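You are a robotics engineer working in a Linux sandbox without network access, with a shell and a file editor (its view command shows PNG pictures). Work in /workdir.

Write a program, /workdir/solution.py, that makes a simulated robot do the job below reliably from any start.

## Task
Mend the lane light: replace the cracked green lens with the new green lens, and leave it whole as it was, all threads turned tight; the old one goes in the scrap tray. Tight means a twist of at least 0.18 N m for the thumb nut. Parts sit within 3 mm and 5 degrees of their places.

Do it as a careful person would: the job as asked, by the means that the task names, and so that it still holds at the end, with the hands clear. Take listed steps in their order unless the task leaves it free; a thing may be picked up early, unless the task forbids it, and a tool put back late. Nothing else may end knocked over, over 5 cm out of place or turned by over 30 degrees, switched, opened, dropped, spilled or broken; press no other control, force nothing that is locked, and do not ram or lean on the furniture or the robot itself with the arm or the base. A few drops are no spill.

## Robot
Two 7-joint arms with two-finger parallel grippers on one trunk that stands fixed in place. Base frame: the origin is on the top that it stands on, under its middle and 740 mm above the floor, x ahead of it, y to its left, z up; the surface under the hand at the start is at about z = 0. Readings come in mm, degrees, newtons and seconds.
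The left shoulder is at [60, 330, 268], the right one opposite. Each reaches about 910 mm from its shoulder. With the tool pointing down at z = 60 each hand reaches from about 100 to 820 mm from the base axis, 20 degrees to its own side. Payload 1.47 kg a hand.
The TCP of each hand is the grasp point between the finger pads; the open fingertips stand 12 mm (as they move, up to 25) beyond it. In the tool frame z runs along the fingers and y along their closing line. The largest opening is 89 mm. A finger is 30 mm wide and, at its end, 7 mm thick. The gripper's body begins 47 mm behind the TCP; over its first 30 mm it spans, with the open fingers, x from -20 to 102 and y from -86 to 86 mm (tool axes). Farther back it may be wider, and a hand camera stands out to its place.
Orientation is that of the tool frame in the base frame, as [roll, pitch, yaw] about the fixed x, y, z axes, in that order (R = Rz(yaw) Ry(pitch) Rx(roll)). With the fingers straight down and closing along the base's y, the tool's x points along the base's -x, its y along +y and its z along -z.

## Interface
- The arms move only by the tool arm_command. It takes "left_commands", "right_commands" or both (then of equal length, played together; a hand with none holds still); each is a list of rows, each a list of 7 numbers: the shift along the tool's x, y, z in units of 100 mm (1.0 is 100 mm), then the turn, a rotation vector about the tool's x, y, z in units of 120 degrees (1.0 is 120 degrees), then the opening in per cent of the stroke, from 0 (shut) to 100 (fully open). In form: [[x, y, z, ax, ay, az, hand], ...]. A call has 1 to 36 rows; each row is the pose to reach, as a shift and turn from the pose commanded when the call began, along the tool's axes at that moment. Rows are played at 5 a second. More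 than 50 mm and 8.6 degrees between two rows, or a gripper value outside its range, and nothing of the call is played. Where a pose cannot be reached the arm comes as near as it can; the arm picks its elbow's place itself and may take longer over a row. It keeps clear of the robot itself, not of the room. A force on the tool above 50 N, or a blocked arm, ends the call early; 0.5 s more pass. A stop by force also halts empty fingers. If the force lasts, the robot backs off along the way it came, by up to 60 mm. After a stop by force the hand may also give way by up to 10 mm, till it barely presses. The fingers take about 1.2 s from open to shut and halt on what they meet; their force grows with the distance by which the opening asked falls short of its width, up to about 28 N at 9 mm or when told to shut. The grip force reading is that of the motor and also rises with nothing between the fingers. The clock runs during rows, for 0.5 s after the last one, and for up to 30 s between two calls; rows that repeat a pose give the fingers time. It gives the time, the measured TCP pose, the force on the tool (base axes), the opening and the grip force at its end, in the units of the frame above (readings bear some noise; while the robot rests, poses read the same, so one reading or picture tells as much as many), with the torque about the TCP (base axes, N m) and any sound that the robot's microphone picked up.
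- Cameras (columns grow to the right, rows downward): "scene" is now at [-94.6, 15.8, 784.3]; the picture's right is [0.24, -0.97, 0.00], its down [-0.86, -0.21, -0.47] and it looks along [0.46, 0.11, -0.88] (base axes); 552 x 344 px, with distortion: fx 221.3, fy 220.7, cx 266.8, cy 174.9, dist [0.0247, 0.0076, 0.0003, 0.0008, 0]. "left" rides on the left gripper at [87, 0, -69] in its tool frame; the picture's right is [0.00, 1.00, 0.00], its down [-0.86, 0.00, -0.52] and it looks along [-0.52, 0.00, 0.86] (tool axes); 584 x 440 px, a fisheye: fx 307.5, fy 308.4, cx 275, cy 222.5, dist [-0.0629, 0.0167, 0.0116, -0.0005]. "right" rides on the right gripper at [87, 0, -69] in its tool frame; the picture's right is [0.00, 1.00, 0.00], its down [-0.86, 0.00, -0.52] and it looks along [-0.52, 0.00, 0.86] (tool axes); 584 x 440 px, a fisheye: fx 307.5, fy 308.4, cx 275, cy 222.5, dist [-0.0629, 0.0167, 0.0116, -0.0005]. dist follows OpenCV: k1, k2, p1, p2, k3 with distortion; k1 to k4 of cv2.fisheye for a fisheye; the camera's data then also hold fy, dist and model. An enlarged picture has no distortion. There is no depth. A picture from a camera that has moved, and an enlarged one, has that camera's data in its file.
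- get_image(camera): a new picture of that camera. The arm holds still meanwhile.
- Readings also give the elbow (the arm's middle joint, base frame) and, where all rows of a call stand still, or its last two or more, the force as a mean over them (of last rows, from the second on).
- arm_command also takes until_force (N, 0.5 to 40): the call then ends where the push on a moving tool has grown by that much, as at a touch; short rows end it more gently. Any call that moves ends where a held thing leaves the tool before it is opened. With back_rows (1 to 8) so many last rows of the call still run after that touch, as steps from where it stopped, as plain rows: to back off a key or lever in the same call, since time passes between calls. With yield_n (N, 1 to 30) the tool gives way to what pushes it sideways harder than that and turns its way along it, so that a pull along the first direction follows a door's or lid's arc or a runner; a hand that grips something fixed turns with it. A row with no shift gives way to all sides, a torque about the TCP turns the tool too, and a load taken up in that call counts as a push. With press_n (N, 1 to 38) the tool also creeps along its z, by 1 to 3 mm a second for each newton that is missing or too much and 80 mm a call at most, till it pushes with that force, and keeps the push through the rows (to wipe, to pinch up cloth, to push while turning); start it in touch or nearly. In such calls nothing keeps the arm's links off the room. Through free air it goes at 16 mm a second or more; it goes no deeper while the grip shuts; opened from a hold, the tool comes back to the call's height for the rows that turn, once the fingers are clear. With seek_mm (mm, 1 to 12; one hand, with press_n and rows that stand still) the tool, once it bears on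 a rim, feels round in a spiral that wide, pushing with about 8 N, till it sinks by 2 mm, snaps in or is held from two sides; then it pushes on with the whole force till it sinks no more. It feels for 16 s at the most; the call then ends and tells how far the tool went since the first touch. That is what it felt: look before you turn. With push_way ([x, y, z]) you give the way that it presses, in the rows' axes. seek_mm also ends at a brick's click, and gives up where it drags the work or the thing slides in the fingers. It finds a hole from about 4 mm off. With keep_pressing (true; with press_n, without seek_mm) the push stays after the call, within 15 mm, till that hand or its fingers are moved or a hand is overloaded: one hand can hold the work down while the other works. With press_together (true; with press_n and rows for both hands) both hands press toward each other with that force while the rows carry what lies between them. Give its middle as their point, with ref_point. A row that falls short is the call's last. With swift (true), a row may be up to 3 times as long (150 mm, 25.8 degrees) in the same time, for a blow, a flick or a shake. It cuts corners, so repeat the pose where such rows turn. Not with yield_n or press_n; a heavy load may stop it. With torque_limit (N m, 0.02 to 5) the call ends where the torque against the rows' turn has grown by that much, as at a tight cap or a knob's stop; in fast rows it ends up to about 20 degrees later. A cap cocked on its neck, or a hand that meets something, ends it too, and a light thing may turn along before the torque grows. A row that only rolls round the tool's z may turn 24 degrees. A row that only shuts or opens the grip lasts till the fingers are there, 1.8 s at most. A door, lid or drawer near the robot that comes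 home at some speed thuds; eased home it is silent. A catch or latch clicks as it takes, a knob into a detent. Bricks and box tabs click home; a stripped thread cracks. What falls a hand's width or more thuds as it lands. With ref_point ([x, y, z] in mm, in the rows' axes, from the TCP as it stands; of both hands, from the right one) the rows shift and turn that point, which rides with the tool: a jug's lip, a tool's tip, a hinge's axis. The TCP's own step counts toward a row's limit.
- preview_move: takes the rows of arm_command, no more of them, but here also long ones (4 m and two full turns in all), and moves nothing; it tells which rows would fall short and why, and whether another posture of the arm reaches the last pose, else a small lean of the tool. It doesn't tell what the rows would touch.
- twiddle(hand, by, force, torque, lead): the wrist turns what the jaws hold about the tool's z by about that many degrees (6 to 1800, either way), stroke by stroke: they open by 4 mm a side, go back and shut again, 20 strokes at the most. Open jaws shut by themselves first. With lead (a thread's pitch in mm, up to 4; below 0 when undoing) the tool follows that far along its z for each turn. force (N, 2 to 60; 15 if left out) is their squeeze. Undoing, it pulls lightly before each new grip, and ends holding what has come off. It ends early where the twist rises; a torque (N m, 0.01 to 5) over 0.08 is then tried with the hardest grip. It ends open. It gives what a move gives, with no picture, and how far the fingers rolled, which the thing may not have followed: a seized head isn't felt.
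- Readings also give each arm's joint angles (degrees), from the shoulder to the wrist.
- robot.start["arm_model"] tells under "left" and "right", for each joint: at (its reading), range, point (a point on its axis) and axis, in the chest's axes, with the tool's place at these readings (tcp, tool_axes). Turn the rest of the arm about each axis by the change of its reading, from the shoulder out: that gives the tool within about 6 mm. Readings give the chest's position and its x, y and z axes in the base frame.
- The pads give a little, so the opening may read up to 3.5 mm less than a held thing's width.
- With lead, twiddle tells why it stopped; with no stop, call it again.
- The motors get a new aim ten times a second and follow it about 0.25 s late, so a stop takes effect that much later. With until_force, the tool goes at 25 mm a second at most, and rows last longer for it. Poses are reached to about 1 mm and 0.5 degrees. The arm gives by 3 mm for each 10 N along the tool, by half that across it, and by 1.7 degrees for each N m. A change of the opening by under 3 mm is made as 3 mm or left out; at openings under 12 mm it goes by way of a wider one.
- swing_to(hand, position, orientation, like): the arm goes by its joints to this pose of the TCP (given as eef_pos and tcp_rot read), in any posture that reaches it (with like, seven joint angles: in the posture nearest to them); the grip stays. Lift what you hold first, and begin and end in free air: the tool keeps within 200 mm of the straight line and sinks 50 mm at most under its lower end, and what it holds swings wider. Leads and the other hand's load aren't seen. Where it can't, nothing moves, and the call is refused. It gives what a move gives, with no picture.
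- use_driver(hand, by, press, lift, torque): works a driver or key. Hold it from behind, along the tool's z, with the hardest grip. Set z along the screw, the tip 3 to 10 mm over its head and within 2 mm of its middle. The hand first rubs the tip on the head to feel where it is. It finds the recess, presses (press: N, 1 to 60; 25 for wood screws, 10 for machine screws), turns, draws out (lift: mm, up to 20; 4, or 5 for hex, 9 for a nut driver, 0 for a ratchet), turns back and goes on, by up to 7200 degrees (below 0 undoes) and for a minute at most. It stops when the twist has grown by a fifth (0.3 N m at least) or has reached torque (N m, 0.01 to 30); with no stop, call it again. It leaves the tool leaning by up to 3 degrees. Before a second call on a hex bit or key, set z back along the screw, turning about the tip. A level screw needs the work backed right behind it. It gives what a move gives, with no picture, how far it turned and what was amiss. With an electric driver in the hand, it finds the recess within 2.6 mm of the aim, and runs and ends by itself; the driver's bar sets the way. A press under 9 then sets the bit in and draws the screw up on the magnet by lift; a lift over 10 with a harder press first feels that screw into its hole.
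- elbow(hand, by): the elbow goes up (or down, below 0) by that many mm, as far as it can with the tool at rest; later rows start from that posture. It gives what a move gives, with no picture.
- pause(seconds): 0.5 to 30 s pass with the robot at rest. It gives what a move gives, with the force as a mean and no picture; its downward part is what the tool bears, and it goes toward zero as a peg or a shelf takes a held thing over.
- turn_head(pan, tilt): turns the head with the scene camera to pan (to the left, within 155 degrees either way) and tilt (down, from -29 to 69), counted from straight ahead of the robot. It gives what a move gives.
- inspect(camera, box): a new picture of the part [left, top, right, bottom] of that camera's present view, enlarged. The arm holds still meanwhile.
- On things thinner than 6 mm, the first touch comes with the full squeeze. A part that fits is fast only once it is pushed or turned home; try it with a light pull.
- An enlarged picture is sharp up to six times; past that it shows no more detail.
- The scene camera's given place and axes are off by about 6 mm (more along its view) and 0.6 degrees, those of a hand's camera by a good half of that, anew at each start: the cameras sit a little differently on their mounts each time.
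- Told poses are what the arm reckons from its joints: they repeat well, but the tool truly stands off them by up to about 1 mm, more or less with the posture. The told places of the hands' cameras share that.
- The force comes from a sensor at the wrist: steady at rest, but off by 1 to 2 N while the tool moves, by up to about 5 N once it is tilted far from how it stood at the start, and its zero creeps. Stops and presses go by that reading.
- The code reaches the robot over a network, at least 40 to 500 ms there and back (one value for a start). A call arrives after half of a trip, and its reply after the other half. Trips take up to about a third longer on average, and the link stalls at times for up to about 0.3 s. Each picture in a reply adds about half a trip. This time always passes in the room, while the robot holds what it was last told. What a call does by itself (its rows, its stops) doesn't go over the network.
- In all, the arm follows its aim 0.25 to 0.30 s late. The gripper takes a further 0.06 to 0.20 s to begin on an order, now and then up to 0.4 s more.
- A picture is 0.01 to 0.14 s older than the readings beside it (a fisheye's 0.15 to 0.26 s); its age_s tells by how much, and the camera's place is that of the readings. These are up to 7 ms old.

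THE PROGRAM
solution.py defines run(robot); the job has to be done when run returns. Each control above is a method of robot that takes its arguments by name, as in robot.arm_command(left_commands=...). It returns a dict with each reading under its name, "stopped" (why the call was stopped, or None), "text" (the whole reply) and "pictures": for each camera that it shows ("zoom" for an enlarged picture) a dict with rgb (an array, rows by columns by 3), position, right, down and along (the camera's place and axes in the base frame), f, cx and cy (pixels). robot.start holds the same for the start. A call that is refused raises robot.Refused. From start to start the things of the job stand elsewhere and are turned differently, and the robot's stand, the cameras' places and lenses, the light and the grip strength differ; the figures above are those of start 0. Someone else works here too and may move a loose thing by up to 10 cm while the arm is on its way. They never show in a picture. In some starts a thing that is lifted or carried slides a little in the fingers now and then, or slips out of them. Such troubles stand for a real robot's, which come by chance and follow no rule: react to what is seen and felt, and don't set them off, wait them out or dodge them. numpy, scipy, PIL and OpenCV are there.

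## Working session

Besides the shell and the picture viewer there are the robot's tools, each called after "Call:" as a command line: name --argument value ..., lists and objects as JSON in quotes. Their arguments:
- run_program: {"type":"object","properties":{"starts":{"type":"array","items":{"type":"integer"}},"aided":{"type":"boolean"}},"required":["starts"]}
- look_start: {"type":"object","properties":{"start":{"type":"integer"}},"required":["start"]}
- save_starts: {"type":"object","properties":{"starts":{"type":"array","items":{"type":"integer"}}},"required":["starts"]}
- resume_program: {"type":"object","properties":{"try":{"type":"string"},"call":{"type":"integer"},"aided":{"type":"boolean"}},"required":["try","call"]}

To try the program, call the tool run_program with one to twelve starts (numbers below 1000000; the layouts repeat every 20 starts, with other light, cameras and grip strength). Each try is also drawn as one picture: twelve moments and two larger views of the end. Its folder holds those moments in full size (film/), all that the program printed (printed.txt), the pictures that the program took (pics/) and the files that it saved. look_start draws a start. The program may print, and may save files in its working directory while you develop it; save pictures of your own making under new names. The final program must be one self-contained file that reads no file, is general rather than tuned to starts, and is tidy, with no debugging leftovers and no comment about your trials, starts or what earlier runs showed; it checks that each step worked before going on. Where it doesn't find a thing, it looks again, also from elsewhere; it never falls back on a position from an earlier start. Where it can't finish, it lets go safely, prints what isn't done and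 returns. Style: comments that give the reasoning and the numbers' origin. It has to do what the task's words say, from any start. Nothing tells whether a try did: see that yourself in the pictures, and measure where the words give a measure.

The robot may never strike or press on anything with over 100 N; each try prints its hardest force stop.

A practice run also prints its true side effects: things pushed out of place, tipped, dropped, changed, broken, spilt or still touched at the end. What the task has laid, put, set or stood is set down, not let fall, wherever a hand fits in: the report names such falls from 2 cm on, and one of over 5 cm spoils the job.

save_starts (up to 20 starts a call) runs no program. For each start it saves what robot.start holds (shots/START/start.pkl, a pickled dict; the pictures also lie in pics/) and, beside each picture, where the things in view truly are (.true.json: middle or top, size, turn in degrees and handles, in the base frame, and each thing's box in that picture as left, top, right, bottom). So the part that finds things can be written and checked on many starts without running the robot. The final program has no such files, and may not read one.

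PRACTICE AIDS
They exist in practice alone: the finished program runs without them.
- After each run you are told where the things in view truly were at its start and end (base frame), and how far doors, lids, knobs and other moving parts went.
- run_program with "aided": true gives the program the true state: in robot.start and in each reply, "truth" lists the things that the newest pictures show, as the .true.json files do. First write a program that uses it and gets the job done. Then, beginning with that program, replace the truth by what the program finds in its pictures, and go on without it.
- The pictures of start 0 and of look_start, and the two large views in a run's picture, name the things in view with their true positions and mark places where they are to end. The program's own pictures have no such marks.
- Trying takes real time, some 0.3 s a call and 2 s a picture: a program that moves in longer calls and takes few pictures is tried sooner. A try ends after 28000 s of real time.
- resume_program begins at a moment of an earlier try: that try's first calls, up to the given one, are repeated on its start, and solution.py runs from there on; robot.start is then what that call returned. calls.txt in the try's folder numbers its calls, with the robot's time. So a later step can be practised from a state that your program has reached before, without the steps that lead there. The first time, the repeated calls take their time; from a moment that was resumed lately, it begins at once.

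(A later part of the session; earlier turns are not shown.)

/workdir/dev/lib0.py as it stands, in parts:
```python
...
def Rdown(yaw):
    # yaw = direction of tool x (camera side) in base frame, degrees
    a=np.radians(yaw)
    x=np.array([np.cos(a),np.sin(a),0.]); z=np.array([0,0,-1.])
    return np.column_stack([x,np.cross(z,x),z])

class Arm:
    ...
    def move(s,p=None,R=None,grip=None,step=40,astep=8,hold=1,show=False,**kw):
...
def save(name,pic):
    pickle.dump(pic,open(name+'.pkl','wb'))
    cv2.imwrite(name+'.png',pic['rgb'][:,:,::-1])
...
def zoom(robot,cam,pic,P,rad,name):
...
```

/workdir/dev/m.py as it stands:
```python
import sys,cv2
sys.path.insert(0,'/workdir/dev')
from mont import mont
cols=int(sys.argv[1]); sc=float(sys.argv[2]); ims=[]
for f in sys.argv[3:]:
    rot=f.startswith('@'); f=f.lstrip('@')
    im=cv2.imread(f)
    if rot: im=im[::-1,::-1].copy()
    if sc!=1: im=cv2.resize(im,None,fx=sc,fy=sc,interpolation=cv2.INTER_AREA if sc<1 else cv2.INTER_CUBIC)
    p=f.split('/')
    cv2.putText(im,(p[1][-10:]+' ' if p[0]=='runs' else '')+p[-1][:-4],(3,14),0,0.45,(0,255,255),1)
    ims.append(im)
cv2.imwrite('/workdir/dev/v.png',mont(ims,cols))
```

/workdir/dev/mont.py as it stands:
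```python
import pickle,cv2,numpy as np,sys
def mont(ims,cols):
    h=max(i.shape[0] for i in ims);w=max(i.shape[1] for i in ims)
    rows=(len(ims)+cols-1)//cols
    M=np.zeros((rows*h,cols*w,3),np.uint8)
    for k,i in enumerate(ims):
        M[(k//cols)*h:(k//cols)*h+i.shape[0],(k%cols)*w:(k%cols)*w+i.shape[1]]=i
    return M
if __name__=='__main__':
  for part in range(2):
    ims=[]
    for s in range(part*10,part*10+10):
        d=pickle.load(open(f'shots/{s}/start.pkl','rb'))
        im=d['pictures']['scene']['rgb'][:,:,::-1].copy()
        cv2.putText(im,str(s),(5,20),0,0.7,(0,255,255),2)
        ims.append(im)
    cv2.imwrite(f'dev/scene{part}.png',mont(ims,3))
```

```bash
cd /workdir; R=runs/003_start0; cat $R/printed.txt | grep -v "_z \[" | cut -c1-1100; cat $R/calls.txt;  python3 dev/m.py 3 1 @$R/a0.png @$R/a0_z.png @$R/a1_z.png @$R/a2_z.png @$R/a3.png @$R/a3_z.png
```

```text
{'stopped': None, 'text': 'right hand would fall short: row 3 (row 3: the arm is stretched; short by 413.0 mm and 0.0 degrees; no clear posture reaches the last pose from here)', 'right hand would fall short': 'row 3 (row 3: the arm is stretched; short by 413.0 mm and 0.0 degrees; no clear posture reaches the last pose from here)', 'truth': [{'name': 'green lens', 'centre': [241.0, -101.0, 21.0], 'size': [56.0, 56.0, 42.0], 'yaw': -176.0, 'tilt': 0, 'foot_top_z': [0.0, 42.0]}, {'name': 'red lens', 'centre': [310.0, 30.0, 119.0], 'size': [56.0, 56.0, 42.0], 'yaw': -90.0, 'tilt': 0, 'foot_top_z': [98.0, 140.0]}, {'name': 'number drum', 'centre': [310.0, 30.0, 155.0], 'size': [56.0, 56.0, 30.0], 'yaw': -90.0, 'tilt': 0, 'foot_top_z': [140.0, 170.0]}, {'name': 'thumb nut', 'centre': [310.0, 30.0, 178.0], 'size': [32.0, 32.0, 17.0], 'yaw': -90.0, 'tilt': 0, 'foot_top_z': [170.0, 187.0]}, {'name':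 'cracked green lens', 'centre': [310.0, 30.0, 77.0], 'size': [56.0, 56.0, 42.0], 'yaw': -90.0, 'tilt': 0, 'foot_top_z': [56.0, 98.0]}, {'name': 'scrap tray', 'top': [310.0, 340.0, 4.0], 'size': [
{'stopped': None, 'text': 'every row is in reach', 'every row is in reach': '', 'truth': [{'name': 'green lens', 'centre': [241.0, -101.0, 21.0], 'size': [56.0, 56.0, 42.0], 'yaw': -176.0, 'tilt': 0, 'foot_top_z': [0.0, 42.0]}, {'name': 'red lens', 'centre': [310.0, 30.0, 119.0], 'size': [56.0, 56.0, 42.0], 'yaw': -90.0, 'tilt': 0, 'foot_top_z': [98.0, 140.0]}, {'name': 'number drum', 'centre': [310.0, 30.0, 155.0], 'size': [56.0, 56.0, 30.0], 'yaw': -90.0, 'tilt': 0, 'foot_top_z': [140.0, 170.0]}, {'name': 'thumb nut', 'centre': [310.0, 30.0, 178.0], 'size': [32.0, 32.0, 17.0], 'yaw': -90.0, 'tilt': 0, 'foot_top_z': [170.0, 187.0]}, {'name': 'cracked green lens', 'centre': [310.0, 30.0, 77.0], 'size': [56.0, 56.0, 42.0], 'yaw': -90.0, 'tilt': 0, 'foot_top_z': [56.0, 98.0]}, {'name': 'scrap tray', 'top': [310.0, 340.0, 4.0], 'size': [136.0, 116.0], 'yaw': -90.0}, {'name': 'leaflet', 'centre': [513.0, -147.0, 133.0], 'size': [420.0, 193.0, 265.0], 'yaw': -103.0, 'tilt': 0, 'foot_top_z': [0.0, 265.0]}], 'pictures': {}}
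right t 1.9 p [309.5  30.5 259.6] err [-0.5  0.5 -0.4] rot [-179.9, 0.0, -180.0] F [ 0.5  0.1 -0.1] M [-0.02  0.06  0.  ] gap 48.8 0.1 q [50.3, -7.0, 4.7, 119.4, 0.6, 67.7, -125.2]  
right t 3.5 p [310.   30.3 196.8] err [ 0.   0.3 -0.2] rot [-180.0, 0.0, -180.0] F [-0.3  0.2  0.3] M [-0.03 -0.04  0.  ] gap 48.8 0.1 q [50.0, -3.9, 5.2, 126.6, 0.4, 57.3, -125.1]  
a0 [('green lens', [241.0, -101.0, 21.0], -176.0, 0), ('red lens', [310.0, 30.0, 119.0], -90.0, 0), ('number drum', [310.0, 30.0, 155.0], -90.0, 0), ('thumb nut', [310.0, 30.0, 178.0], -90.0, 0), ('cracked green lens', [310.0, 30.0, 77.0], -90.0, 0)]
t: 79.7 | right_eef_pos: [309.9, 30.3, 200.1] | right_tcp_rot: [-179.6, 0.5, -149.9] | right_contact_force: [-0.1, 0.1, 0.2] | right_mean force: [-0.08, 0.27, 0.27] | right_moment: [0.0, -0.02, 0.0] | right_finger_gap: 48.0 | right_grip_force: 0.1 | right_joint angles: [37.3, -4.5, 17.9, 126.6, 0.9, 57.5, -155.5] | right_elbow: [70.9, -301.1, 564.1] | fingers rolled: -930.0 | strokes: 6
a1 [('green lens', [241.0, -101.0, 21.0], -176.0, 0), ('red lens', [310.0, 30.0, 119.0], -90.0, 0), ('number drum', [310.0, 30.0, 155.0], -90.0, 0), ('thumb nut', [310.0, 30.0, 181.0], 120.0, 0), ('cracked green lens', [310.0, 30.0, 77.0], -90.0, 0)]
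t: 143.0 | right_eef_pos: [309.7, 29.4, 201.9] | right_tcp_rot: [179.2, 0.8, -150.1] | right_contact_force: [-0.5, 0.3, 0.1] | right_mean force: [-0.26, 0.28, 0.18] | right_moment: [-0.04, -0.07, 0.0] | right_finger_gap: 48.0 | right_grip_force: 0.0 | right_joint angles: [35.6, -5.5, 19.1, 127.4, 2.6, 56.7, -156.7] | right_elbow: [67.0, -304.1, 564.0] | fingers rolled: -720.0 | strokes: 5
a2 [('green lens', [241.0, -101.0, 21.0], -176.0, 0), ('red lens', [310.0, 30.0, 119.0], -90.0, 0), ('number drum', [310.0, 30.0, 155.0], -90.0, 0), ('thumb nut', [310.0, 30.0, 183.0], 119.0, 0), ('cracked green lens', [310.0, 30.0, 77.0], -90.0, 0)]
t: 189.3 | right_eef_pos: [309.0, 29.5, 208.3] | right_tcp_rot: [179.3, 0.7, -150.2] | right_contact_force: [-0.3, 0.7, 0.0] | right_moment: [-0.1, -0.05, 0.0] | right_finger_gap: 32.0 | right_grip_force: 27.9 | right_joint angles: [35.5, -5.8, 19.2, 126.6, 2.7, 58.0, -156.6] | right_elbow: [65.9, -305.0, 565.1] | fingers rolled: -540.0 | strokes: 4 | stopped: it has come off its thread and is still held
a3 [('green lens', [241.0, -101.0, 21.0], -176.0, 0), ('red lens', [310.0, 30.0, 119.0], -90.0, 0), ('number drum', [310.0, 30.0, 155.0], -90.0, 0), ('thumb nut', [310.0, 30.0, 190.0], -62.0, 1), ('cracked green lens', [310.0, 30.0, 77.0], -90.0, 0)]
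1 0.1 s preview_move
2 0.1 s preview_move
3 1.9 s arm_command
4 3.5 s arm_command
5 3.6 s get_image
6 3.8 s inspect
7 79.7 s twiddle
8 79.8 s get_image
9 79.9 s inspect
10 143.0 s twiddle
11 143.0 s get_image
12 143.1 s inspect
13 189.3 s twiddle
14 189.4 s get_image
15 189.5 s inspect
```

View /workdir/dev/v.png

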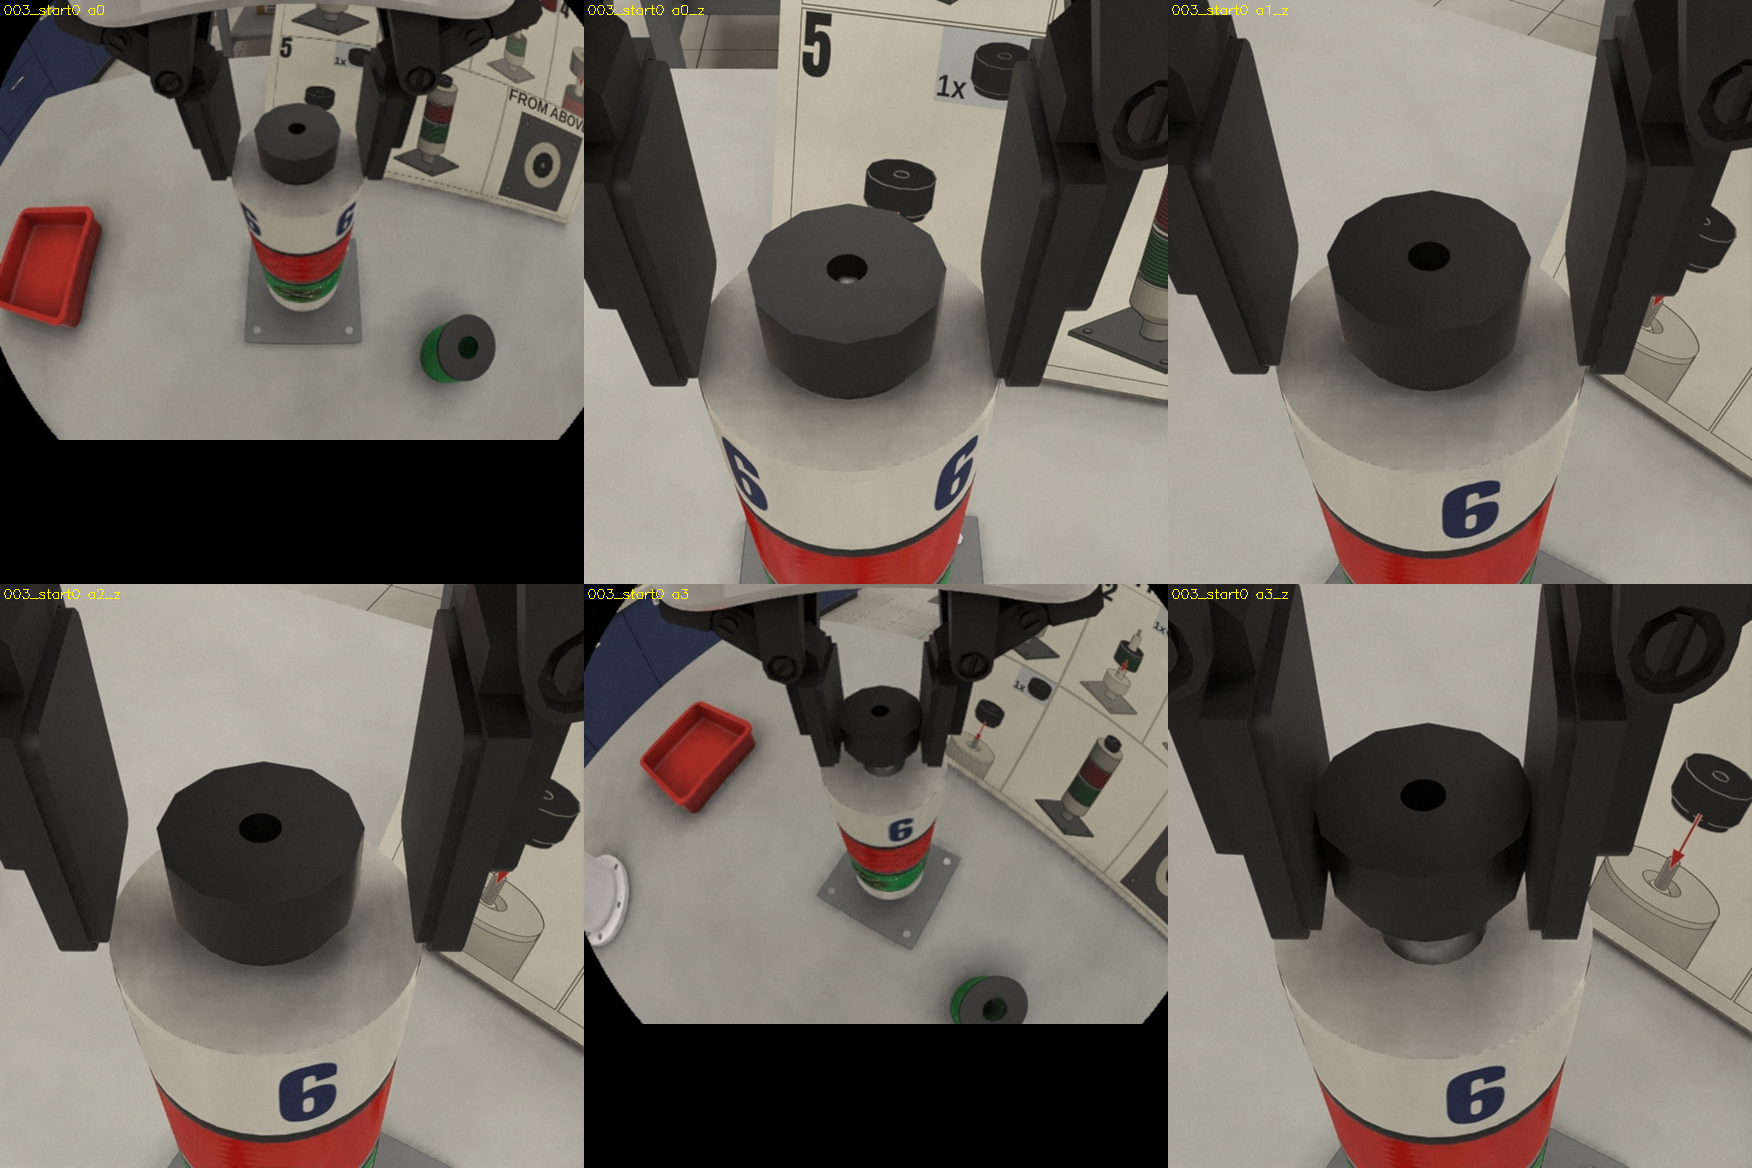

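View /workdir/runs/003_start0/film.png

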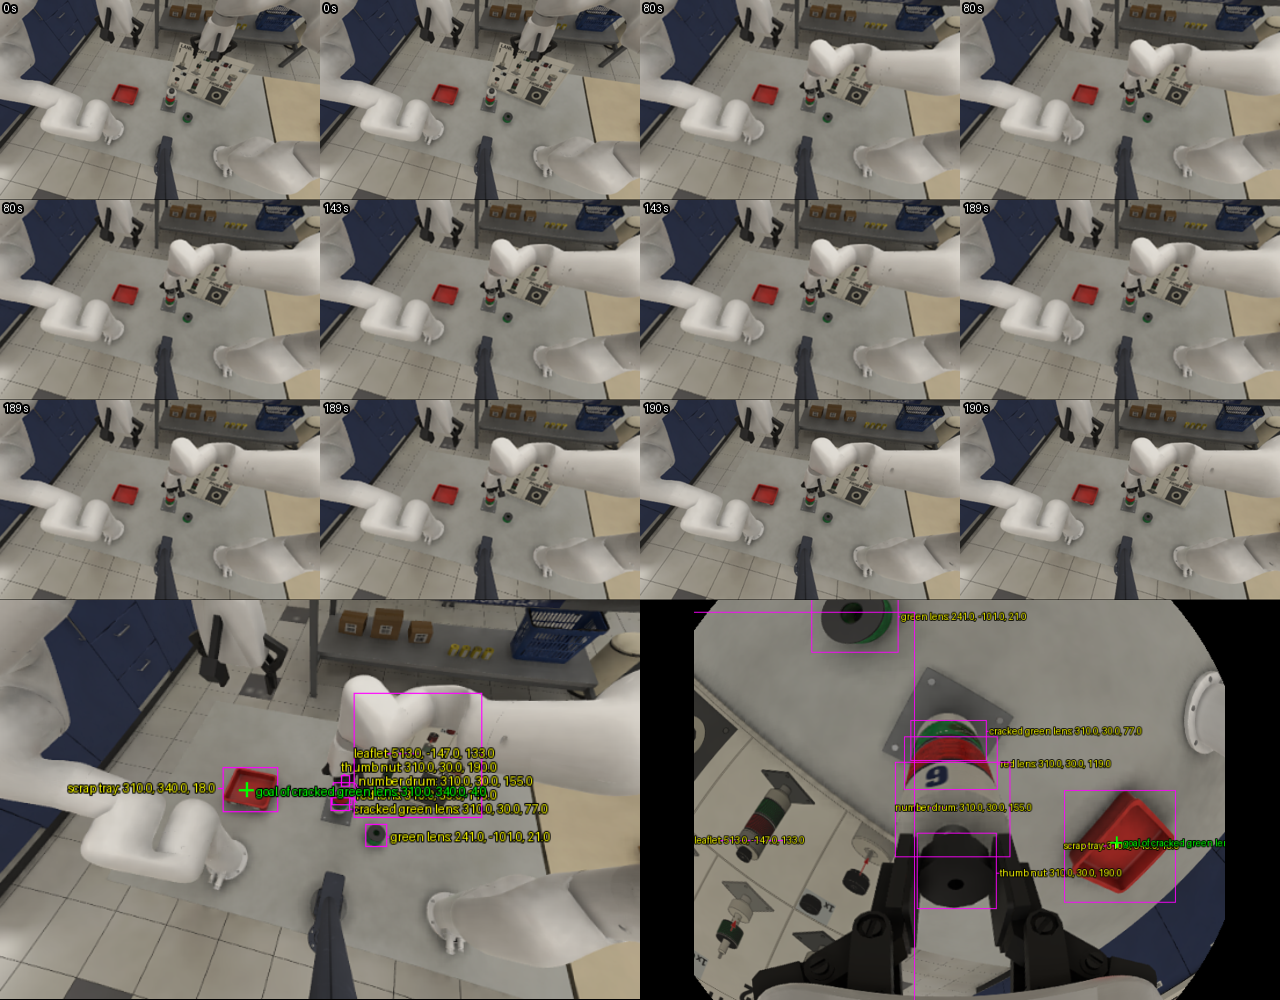

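```bash
cd /workdir; cat >> dev/lib0.py <<'E'
def short(r):
    return ' | '.join(l for l in r['text'].split('\n') if not l.startswith(('left_','chest','head')))
def pic(robot,cam,name,P=None,rad=45):
    p=robot.get_image(camera=cam); t=p.get('truth'); p=p['pictures'][cam]; save(name,p)
    if P is not None: zoom(robot,cam,p,P,rad,name+'_z')
    if t: print(name,[(x['name'],x.get('centre'),x['yaw'],x.get('tilt')) for x in t if x['name'] not in('leaflet','scrap tray')])
def Rt(yaw,tilt):
    # fingers lean away from the camera side: camera goes below
    return Rdown(yaw)@Rot.from_euler('y',-tilt,degrees=True).as_matrix()
E
cat > dev/e3.py <<'E'
def run(robot):
    r=robot.pause(seconds=0.5); robot.start.update(r)
    a=Arm(robot,'right'); l=Arm(robot,'left'); a.grip=0
    x,y=310,30
    a.move([x,y,240],step=10)
    a.move([x,y,240],Rdown(180))
    pic(robot,'right','b0',[x,y,200],55)
    l.move([270,200,260],Rt(90,50))
    pic(robot,'left','b1',[x,y,190],40)
    pic(robot,'left','b2',[x-30,y,310],130)
    a.move([x,y,240],Rdown(270))
    pic(robot,'left','b3',[x,y,310],130)
    a.move([x,y,240],Rdown(180))
    l.move([304,300,400],Rt(180,0))
    a.move([200,-10,240])
    a.move([200,-10,45])
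    a.move([200,-10,20],step=4,until_force=4,show=True)
    pic(robot,'right','b4',[200,-10,10],40)
    a.move(grip=55,hold=3)
    a.move([200,-10,100])
    pic(robot,'right','b5',[200,-10,10],40)
    a.move([200,-10,250],grip=90)
    a.move([x,y,250])
    pic(robot,'right','b6',[x,y,175],40)
E
cat dev/lib0.py dev/e3.py > solution.py
```

```text
(no output)
```

Call:
resume_program --try "003_start0" --call 13 --aided true

```text
start 0: the program ran to its end; ended at 221 s after 28 calls; force stops 0; side effects: none; picture: runs/004_start0/film.png
truly, at the start (base frame, mm): green lens middle [241.0, -101.0, 21.0], turned -176.0 degrees; red lens middle [310.0, 30.0, 119.0], turned -90.0 degrees; number drum middle [310.0, 30.0, 155.0], turned -90.0 degrees; thumb nut middle [310.0, 30.0, 178.0], turned -90.0 degrees; cracked green lens middle [310.0, 30.0, 77.0], turned -90.0 degrees; scrap tray top [310.0, 340.0, 4.0], turned -90.0 degrees; leaflet middle [513.0, -147.0, 133.0], turned -103.0 degrees
truly, at the end (base frame, mm): green lens middle [241.0, -101.0, 21.0], turned -176.0 degrees; red lens middle [310.0, 30.0, 119.0], turned -90.0 degrees; number drum middle [310.0, 30.0, 155.0], turned -90.0 degrees; thumb nut middle [201.0, -10.0, 9.0], turned -91.0 degrees; cracked green lens middle [310.0, 30.0, 77.0], turned -90.0 degrees; scrap tray top [310.0, 340.0, 4.0], turned -90.0 degrees; leaflet middle [513.0, -147.0, 133.0], turned -103.0 degrees; scrap tray middle [310.0, 340.0, 18.0], turned -90.0 degrees
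ght hand): the force on the tool changed by as much as was asked; the commanded pose now lies on the row's line, as far along as the tool got
b4_z [178, 193, 374, 383] {'position': array([114.7, -10.8,  95.6]), 'right': array([-0.0025,  1.    , -0.0017]), 'down': array([0.8565, 0.003 , 0.516 ]), 'along': array([ 5.160e-01, -1.000e-04, -8.565e-01]), 'f': 777.6, 'cx': 288.5, 'cy': 92.0, 'age_s': 0.237, 'rgb': (584, 584, 3)}
b4 [('green lens', [241.0, -101.0, 21.0], -176.0, 0), ('red lens', [310.0, 30.0, 119.0], -90.0, 0), ('number drum', [310.0, 30.0, 155.0], -90.0, 0), ('thumb nut', [201.0, -10.0, 9.0], -91.0, 1), ('cracked green lens', [310.0, 30.0, 77.0], -90.0, 0)]
right t 215.9 p [200.5 -10.5  26.9] err [ 0.1 -0.1  0. ] rot [-179.8, 0.0, -179.8] F [-0.2  0.8  0.6] M [-0.12 -0.03  0.  ] gap 48.8 0.0 q [160.8, -25.1, -101.3, 150.5, -48.1, 34.2, -79.2]  
right t 217.1 p [200.2 -10.9 100. ] err [ 0.2 -0.9  0. ] rot [-179.8, 0.0, -179.8] F [0.4 0.4 0. ] M [-0.06  0.06  0.  ] gap 48.8 0.1 q [137.2, -30.9, -72.4, 149.2, -40.5, 49.1, -83.4]  
b5_z [210, 141, 344, 275] {'position': array([114.4, -11.1, 168.8]), 'right': array([-0.0019,  1.    , -0.0017]), 'down': array([0.8566, 0.0026, 0.516 ]), 'along': array([ 5.160e-01, -5.000e-04, -8.566e-01]), 'f': 1276.5, 'cx': 282.7, 'cy': 356.8, 'age_s': 0.223, 'rgb': (584, 584, 3)}
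b5 [('green lens', [241.0, -101.0, 21.0], -176.0, 0), ('red lens', [310.0, 30.0, 119.0], -90.0, 0), ('number drum', [310.0, 30.0, 155.0], -90.0, 0), ('thumb nut', [201.0, -10.0, 9.0], -91.0, 0), ('cracked green lens', [310.0, 30.0, 77.0], -90.0, 0)]
right t 218.9 p [199.8 -10.8 249.7] err [-0.2 -0.8 -0.3] rot [-179.9, 0.0, -179.8] F [0.3 0.7 0.3] M [-0.1   0.03  0.  ] gap 80.0 0.0 q [129.7, -42.3, -50.3, 134.9, -32.1, 77.5, -84.4]  
right t 220.3 p [310.4  29.1 250. ] err [ 0.4 -0.9  0. ] rot [-179.8, 0.0, -179.8] F [0.2 0.7 0.4] M [-0.09  0.03  0.  ] gap 80.0 0.0 q [141.2, -33.2, -72.3, 118.7, -32.7, 75.3, -98.8]  
b6_z [205, 148, 349, 293] {'position': array([224.4,  28.7, 318.8]), 'right': array([-0.0021,  1.    , -0.0021]), 'down': array([0.8565, 0.0029, 0.516 ]), 'along': array([ 5.160e-01, -8.000e-04, -8.565e-01]), 'f': 1186.2, 'cx': 283.3, 'cy': 300.3, 'age_s': 0.243, 'rgb': (584, 584, 3)}
b6 [('green lens', [241.0, -101.0, 21.0], -176.0, 0), ('red lens', [310.0, 30.0, 119.0], -90.0, 0), ('number drum', [310.0, 30.0, 155.0], -90.0, 0), ('thumb nut', [201.0, -10.0, 9.0], -91.0, 0), ('cracked green lens', [310.0, 30.0, 77.0], -90.0, 0)]
```

```bash
cd /workdir; R=runs/004_start0; cat $R/printed.txt | grep -v "_z \[" | cut -c1-330; python3 dev/m.py 3 1 @$R/b0_z.png @$R/b1_z.png @$R/b2.png @$R/b2_z.png @$R/b3.png @$R/b3_z.png @$R/b4_z.png @$R/b5_z.png @$R/b6_z.png
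```

```text
right t 192.0 p [310.3  29.5 239.9] err [ 0.3 -0.5 -0.1] rot [179.3, 0.7, -150.2] F [ 0.1  0.4 -0.2] M [-0.06  0.02  0.01] gap 32.0 27.8 q [35.3, -7.4, 18.8, 122.9, 3.1, 63.3, -157.1]  
right t 193.6 p [310.4  30.5 240. ] err [0.4 0.5 0. ] rot [179.9, 0.2, 180.0] F [ 0.2  0.6 -0.1] M [-0.09  0.03 -0.01] gap 32.0 28.0 q [33.6, -6.8, 20.7, 122.0, 2.6, 64.2, -126.9]  
b0 [('green lens', [241.0, -101.0, 21.0], -176.0, 0), ('red lens', [310.0, 30.0, 119.0], -90.0, 0), ('number drum', [310.0, 30.0, 155.0], -90.0, 0), ('thumb nut', [312.0, 30.0, 222.0], -91.0, 1), ('cracked green lens', [310.0, 30.0, 77.0], -90.0, 0)]
left t 196.6 p [277.1 209.8 304.3] err [ 7.1  9.8 44.3] rot [-170.8, 39.7, 114.9] F [-0.7  1.4 -1. ] M [-0.23 -0.12  0.05] gap 88.8 0.1 q [90.8, -115.9, -40.1, 156.6, -45.9, 92.1, -175.6]  
b1 [('green lens', [241.0, -101.0, 21.0], -176.0, 0), ('red lens', [310.0, 30.0, 119.0], -90.0, 0), ('number drum', [310.0, 30.0, 155.0], -90.0, 0), ('thumb nut', [311.0, 30.0, 222.0], -91.0, 1), ('cracked green lens', [310.0, 30.0, 77.0], -90.0, 0)]
b2 [('green lens', [241.0, -101.0, 21.0], -176.0, 0), ('red lens', [310.0, 30.0, 119.0], -90.0, 0), ('number drum', [310.0, 30.0, 155.0], -90.0, 0), ('thumb nut', [311.0, 30.0, 222.0], -91.0, 1), ('cracked green lens', [310.0, 30.0, 77.0], -90.0, 0)]
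right t 201.9 p [310.3  30.4 239.6] err [ 0.3  0.4 -0.4] rot [180.0, 0.1, -90.0] F [0.  0.3 0.1] M [-0.06 -0.01  0.  ] gap 32.0 27.7 q [152.0, -54.7, -71.5, 117.8, -50.8, 87.6, -175.1]  
b3 [('green lens', [241.0, -101.0, 21.0], -176.0, 0), ('red lens', [310.0, 30.0, 119.0], -90.0, 0), ('number drum', [310.0, 30.0, 155.0], -90.0, 0), ('thumb nut', [311.0, 31.0, 221.0], -2.0, 1), ('cracked green lens', [310.0, 30.0, 77.0], -90.0, 0)]
right t 205.3 p [309.9  29.8 239.6] err [-0.1 -0.2 -0.4] rot [-179.8, 0.2, -179.7] F [ 0.3  0.6 -0.1] M [-0.1   0.04  0.01] gap 32.0 27.7 q [142.4, -34.2, -73.5, 119.9, -34.3, 74.2, -97.8]  
left t 208.7 p [303.1 297.  455.4] err [-0.9 -3.  55.4] rot [169.8, -7.1, -160.8] F [0.6 0.  0.1] M [-0.03  0.09  0.  ] gap 88.8 0.1 q [77.1, -40.2, -33.4, 102.1, -21.1, 123.9, -119.1]  
right t 210.1 p [200.1 -10.9 239.8] err [ 0.1 -0.9 -0.2] rot [-179.8, 0.0, -179.7] F [0.  0.7 0.1] M [-0.11  0.    0.  ] gap 32.0 27.4 q [130.9, -43.0, -52.0, 136.1, -33.6, 76.6, -83.6]  
right t 211.9 p [200.3 -10.6  44.2] err [ 0.3 -0.6 -0.8] rot [-179.9, 0.0, -179.8] F [0.1 0.6 0.2] M [-0.1   0.02  0.  ] gap 32.0 28.0 q [153.4, -25.4, -92.8, 150.7, -45.4, 37.3, -81.0]  
right t 213.9 p [200.4 -10.4  26.9] err [ 0.4 -0.4  6.9] rot [-179.8, 0.0, -179.8] F [-0.3  0.7  0.8] M [-0.08 -0.03  0.01] gap 32.0 28.0 q [160.8, -25.1, -101.3, 150.5, -48.1, 34.1, -79.2] STOP stopped in row 7 (right hand): the force on the tool changed by as much as was asked; the commanded pose now lies on the row's line, as
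t: 213.9
left_eef_pos: [302.9, 297.2, 455.3]
left_tcp_rot: [169.8, -7.1, -160.9]
left_contact_force: [0.5, 0.0, 0.3]
left_moment: [-0.02, 0.08, 0.0]
left_finger_gap: 88.8
left_grip_force: 0.1
left_joint angles: [77.1, -40.3, -33.3, 102.2, -21.1, 123.9, -119.1]
left_elbow: [53.1, 488.9, 520.0]
right_eef_pos: [200.4, -10.4, 26.9]
right_tcp_rot: [-179.8, 0.0, -179.8]
right_contact_force: [-0.3, 0.7, 0.8]
right_moment: [-0.08, -0.03, 0.01]
right_finger_gap: 32.0
right_grip_force: 28.0
right_joint angles: [160.8, -25.1, -101.3, 150.5, -48.1, 34.1, -79.2]
right_elbow: [203.0, -325.0, 529.1]
right joints allow a turn about the tool's z of: [270.0, -110.0]
chest position: [0.0, 0.0, 268.0]
chest axes: [[1.0, 0.0, 0.0], [0.0, 1.0, 0.0], [0.0, 0.0, 1.0]]
head pan, tilt: [13.6, 61.9]
stopped in row 7 (right hand): the force on the tool changed by as much as was asked; the commanded pose now lies on the row's line, as far along as the tool got
b4 [('green lens', [241.0, -101.0, 21.0], -176.0, 0), ('red lens', [310.0, 30.0, 119.0], -90.0, 0), ('number drum', [310.0, 30.0, 155.0], -90.0, 0), ('thumb nut', [201.0, -10.0, 9.0], -91.0, 1), ('cracked green lens', [310.0, 30.0, 77.0], -90.0, 0)]
right t 215.9 p [200.5 -10.5  26.9] err [ 0.1 -0.1  0. ] rot [-179.8, 0.0, -179.8] F [-0.2  0.8  0.6] M [-0.12 -0.03  0.  ] gap 48.8 0.0 q [160.8, -25.1, -101.3, 150.5, -48.1, 34.2, -79.2]  
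right t 217.1 p [200.2 -10.9 100. ] err [ 0.2 -0.9  0. ] rot [-179.8, 0.0, -179.8] F [0.4 0.4 0. ] M [-0.06  0.06  0.  ] gap 48.8 0.1 q [137.2, -30.9, -72.4, 149.2, -40.5, 49.1, -83.4]  
b5 [('green lens', [241.0, -101.0, 21.0], -176.0, 0), ('red lens', [310.0, 30.0, 119.0], -90.0, 0), ('number drum', [310.0, 30.0, 155.0], -90.0, 0), ('thumb nut', [201.0, -10.0, 9.0], -91.0, 0), ('cracked green lens', [310.0, 30.0, 77.0], -90.0, 0)]
right t 218.9 p [199.8 -10.8 249.7] err [-0.2 -0.8 -0.3] rot [-179.9, 0.0, -179.8] F [0.3 0.7 0.3] M [-0.1   0.03  0.  ] gap 80.0 0.0 q [129.7, -42.3, -50.3, 134.9, -32.1, 77.5, -84.4]  
right t 220.3 p [310.4  29.1 250. ] err [ 0.4 -0.9  0. ] rot [-179.8, 0.0, -179.8] F [0.2 0.7 0.4] M [-0.09  0.03  0.  ] gap 80.0 0.0 q [141.2, -33.2, -72.3, 118.7, -32.7, 75.3, -98.8]  
b6 [('green lens', [241.0, -101.0, 21.0], -176.0, 0), ('red lens', [310.0, 30.0, 119.0], -90.0, 0), ('number drum', [310.0, 30.0, 155.0], -90.0, 0), ('thumb nut', [201.0, -10.0, 9.0], -91.0, 0), ('cracked green lens', [310.0, 30.0, 77.0], -90.0, 0)]
```

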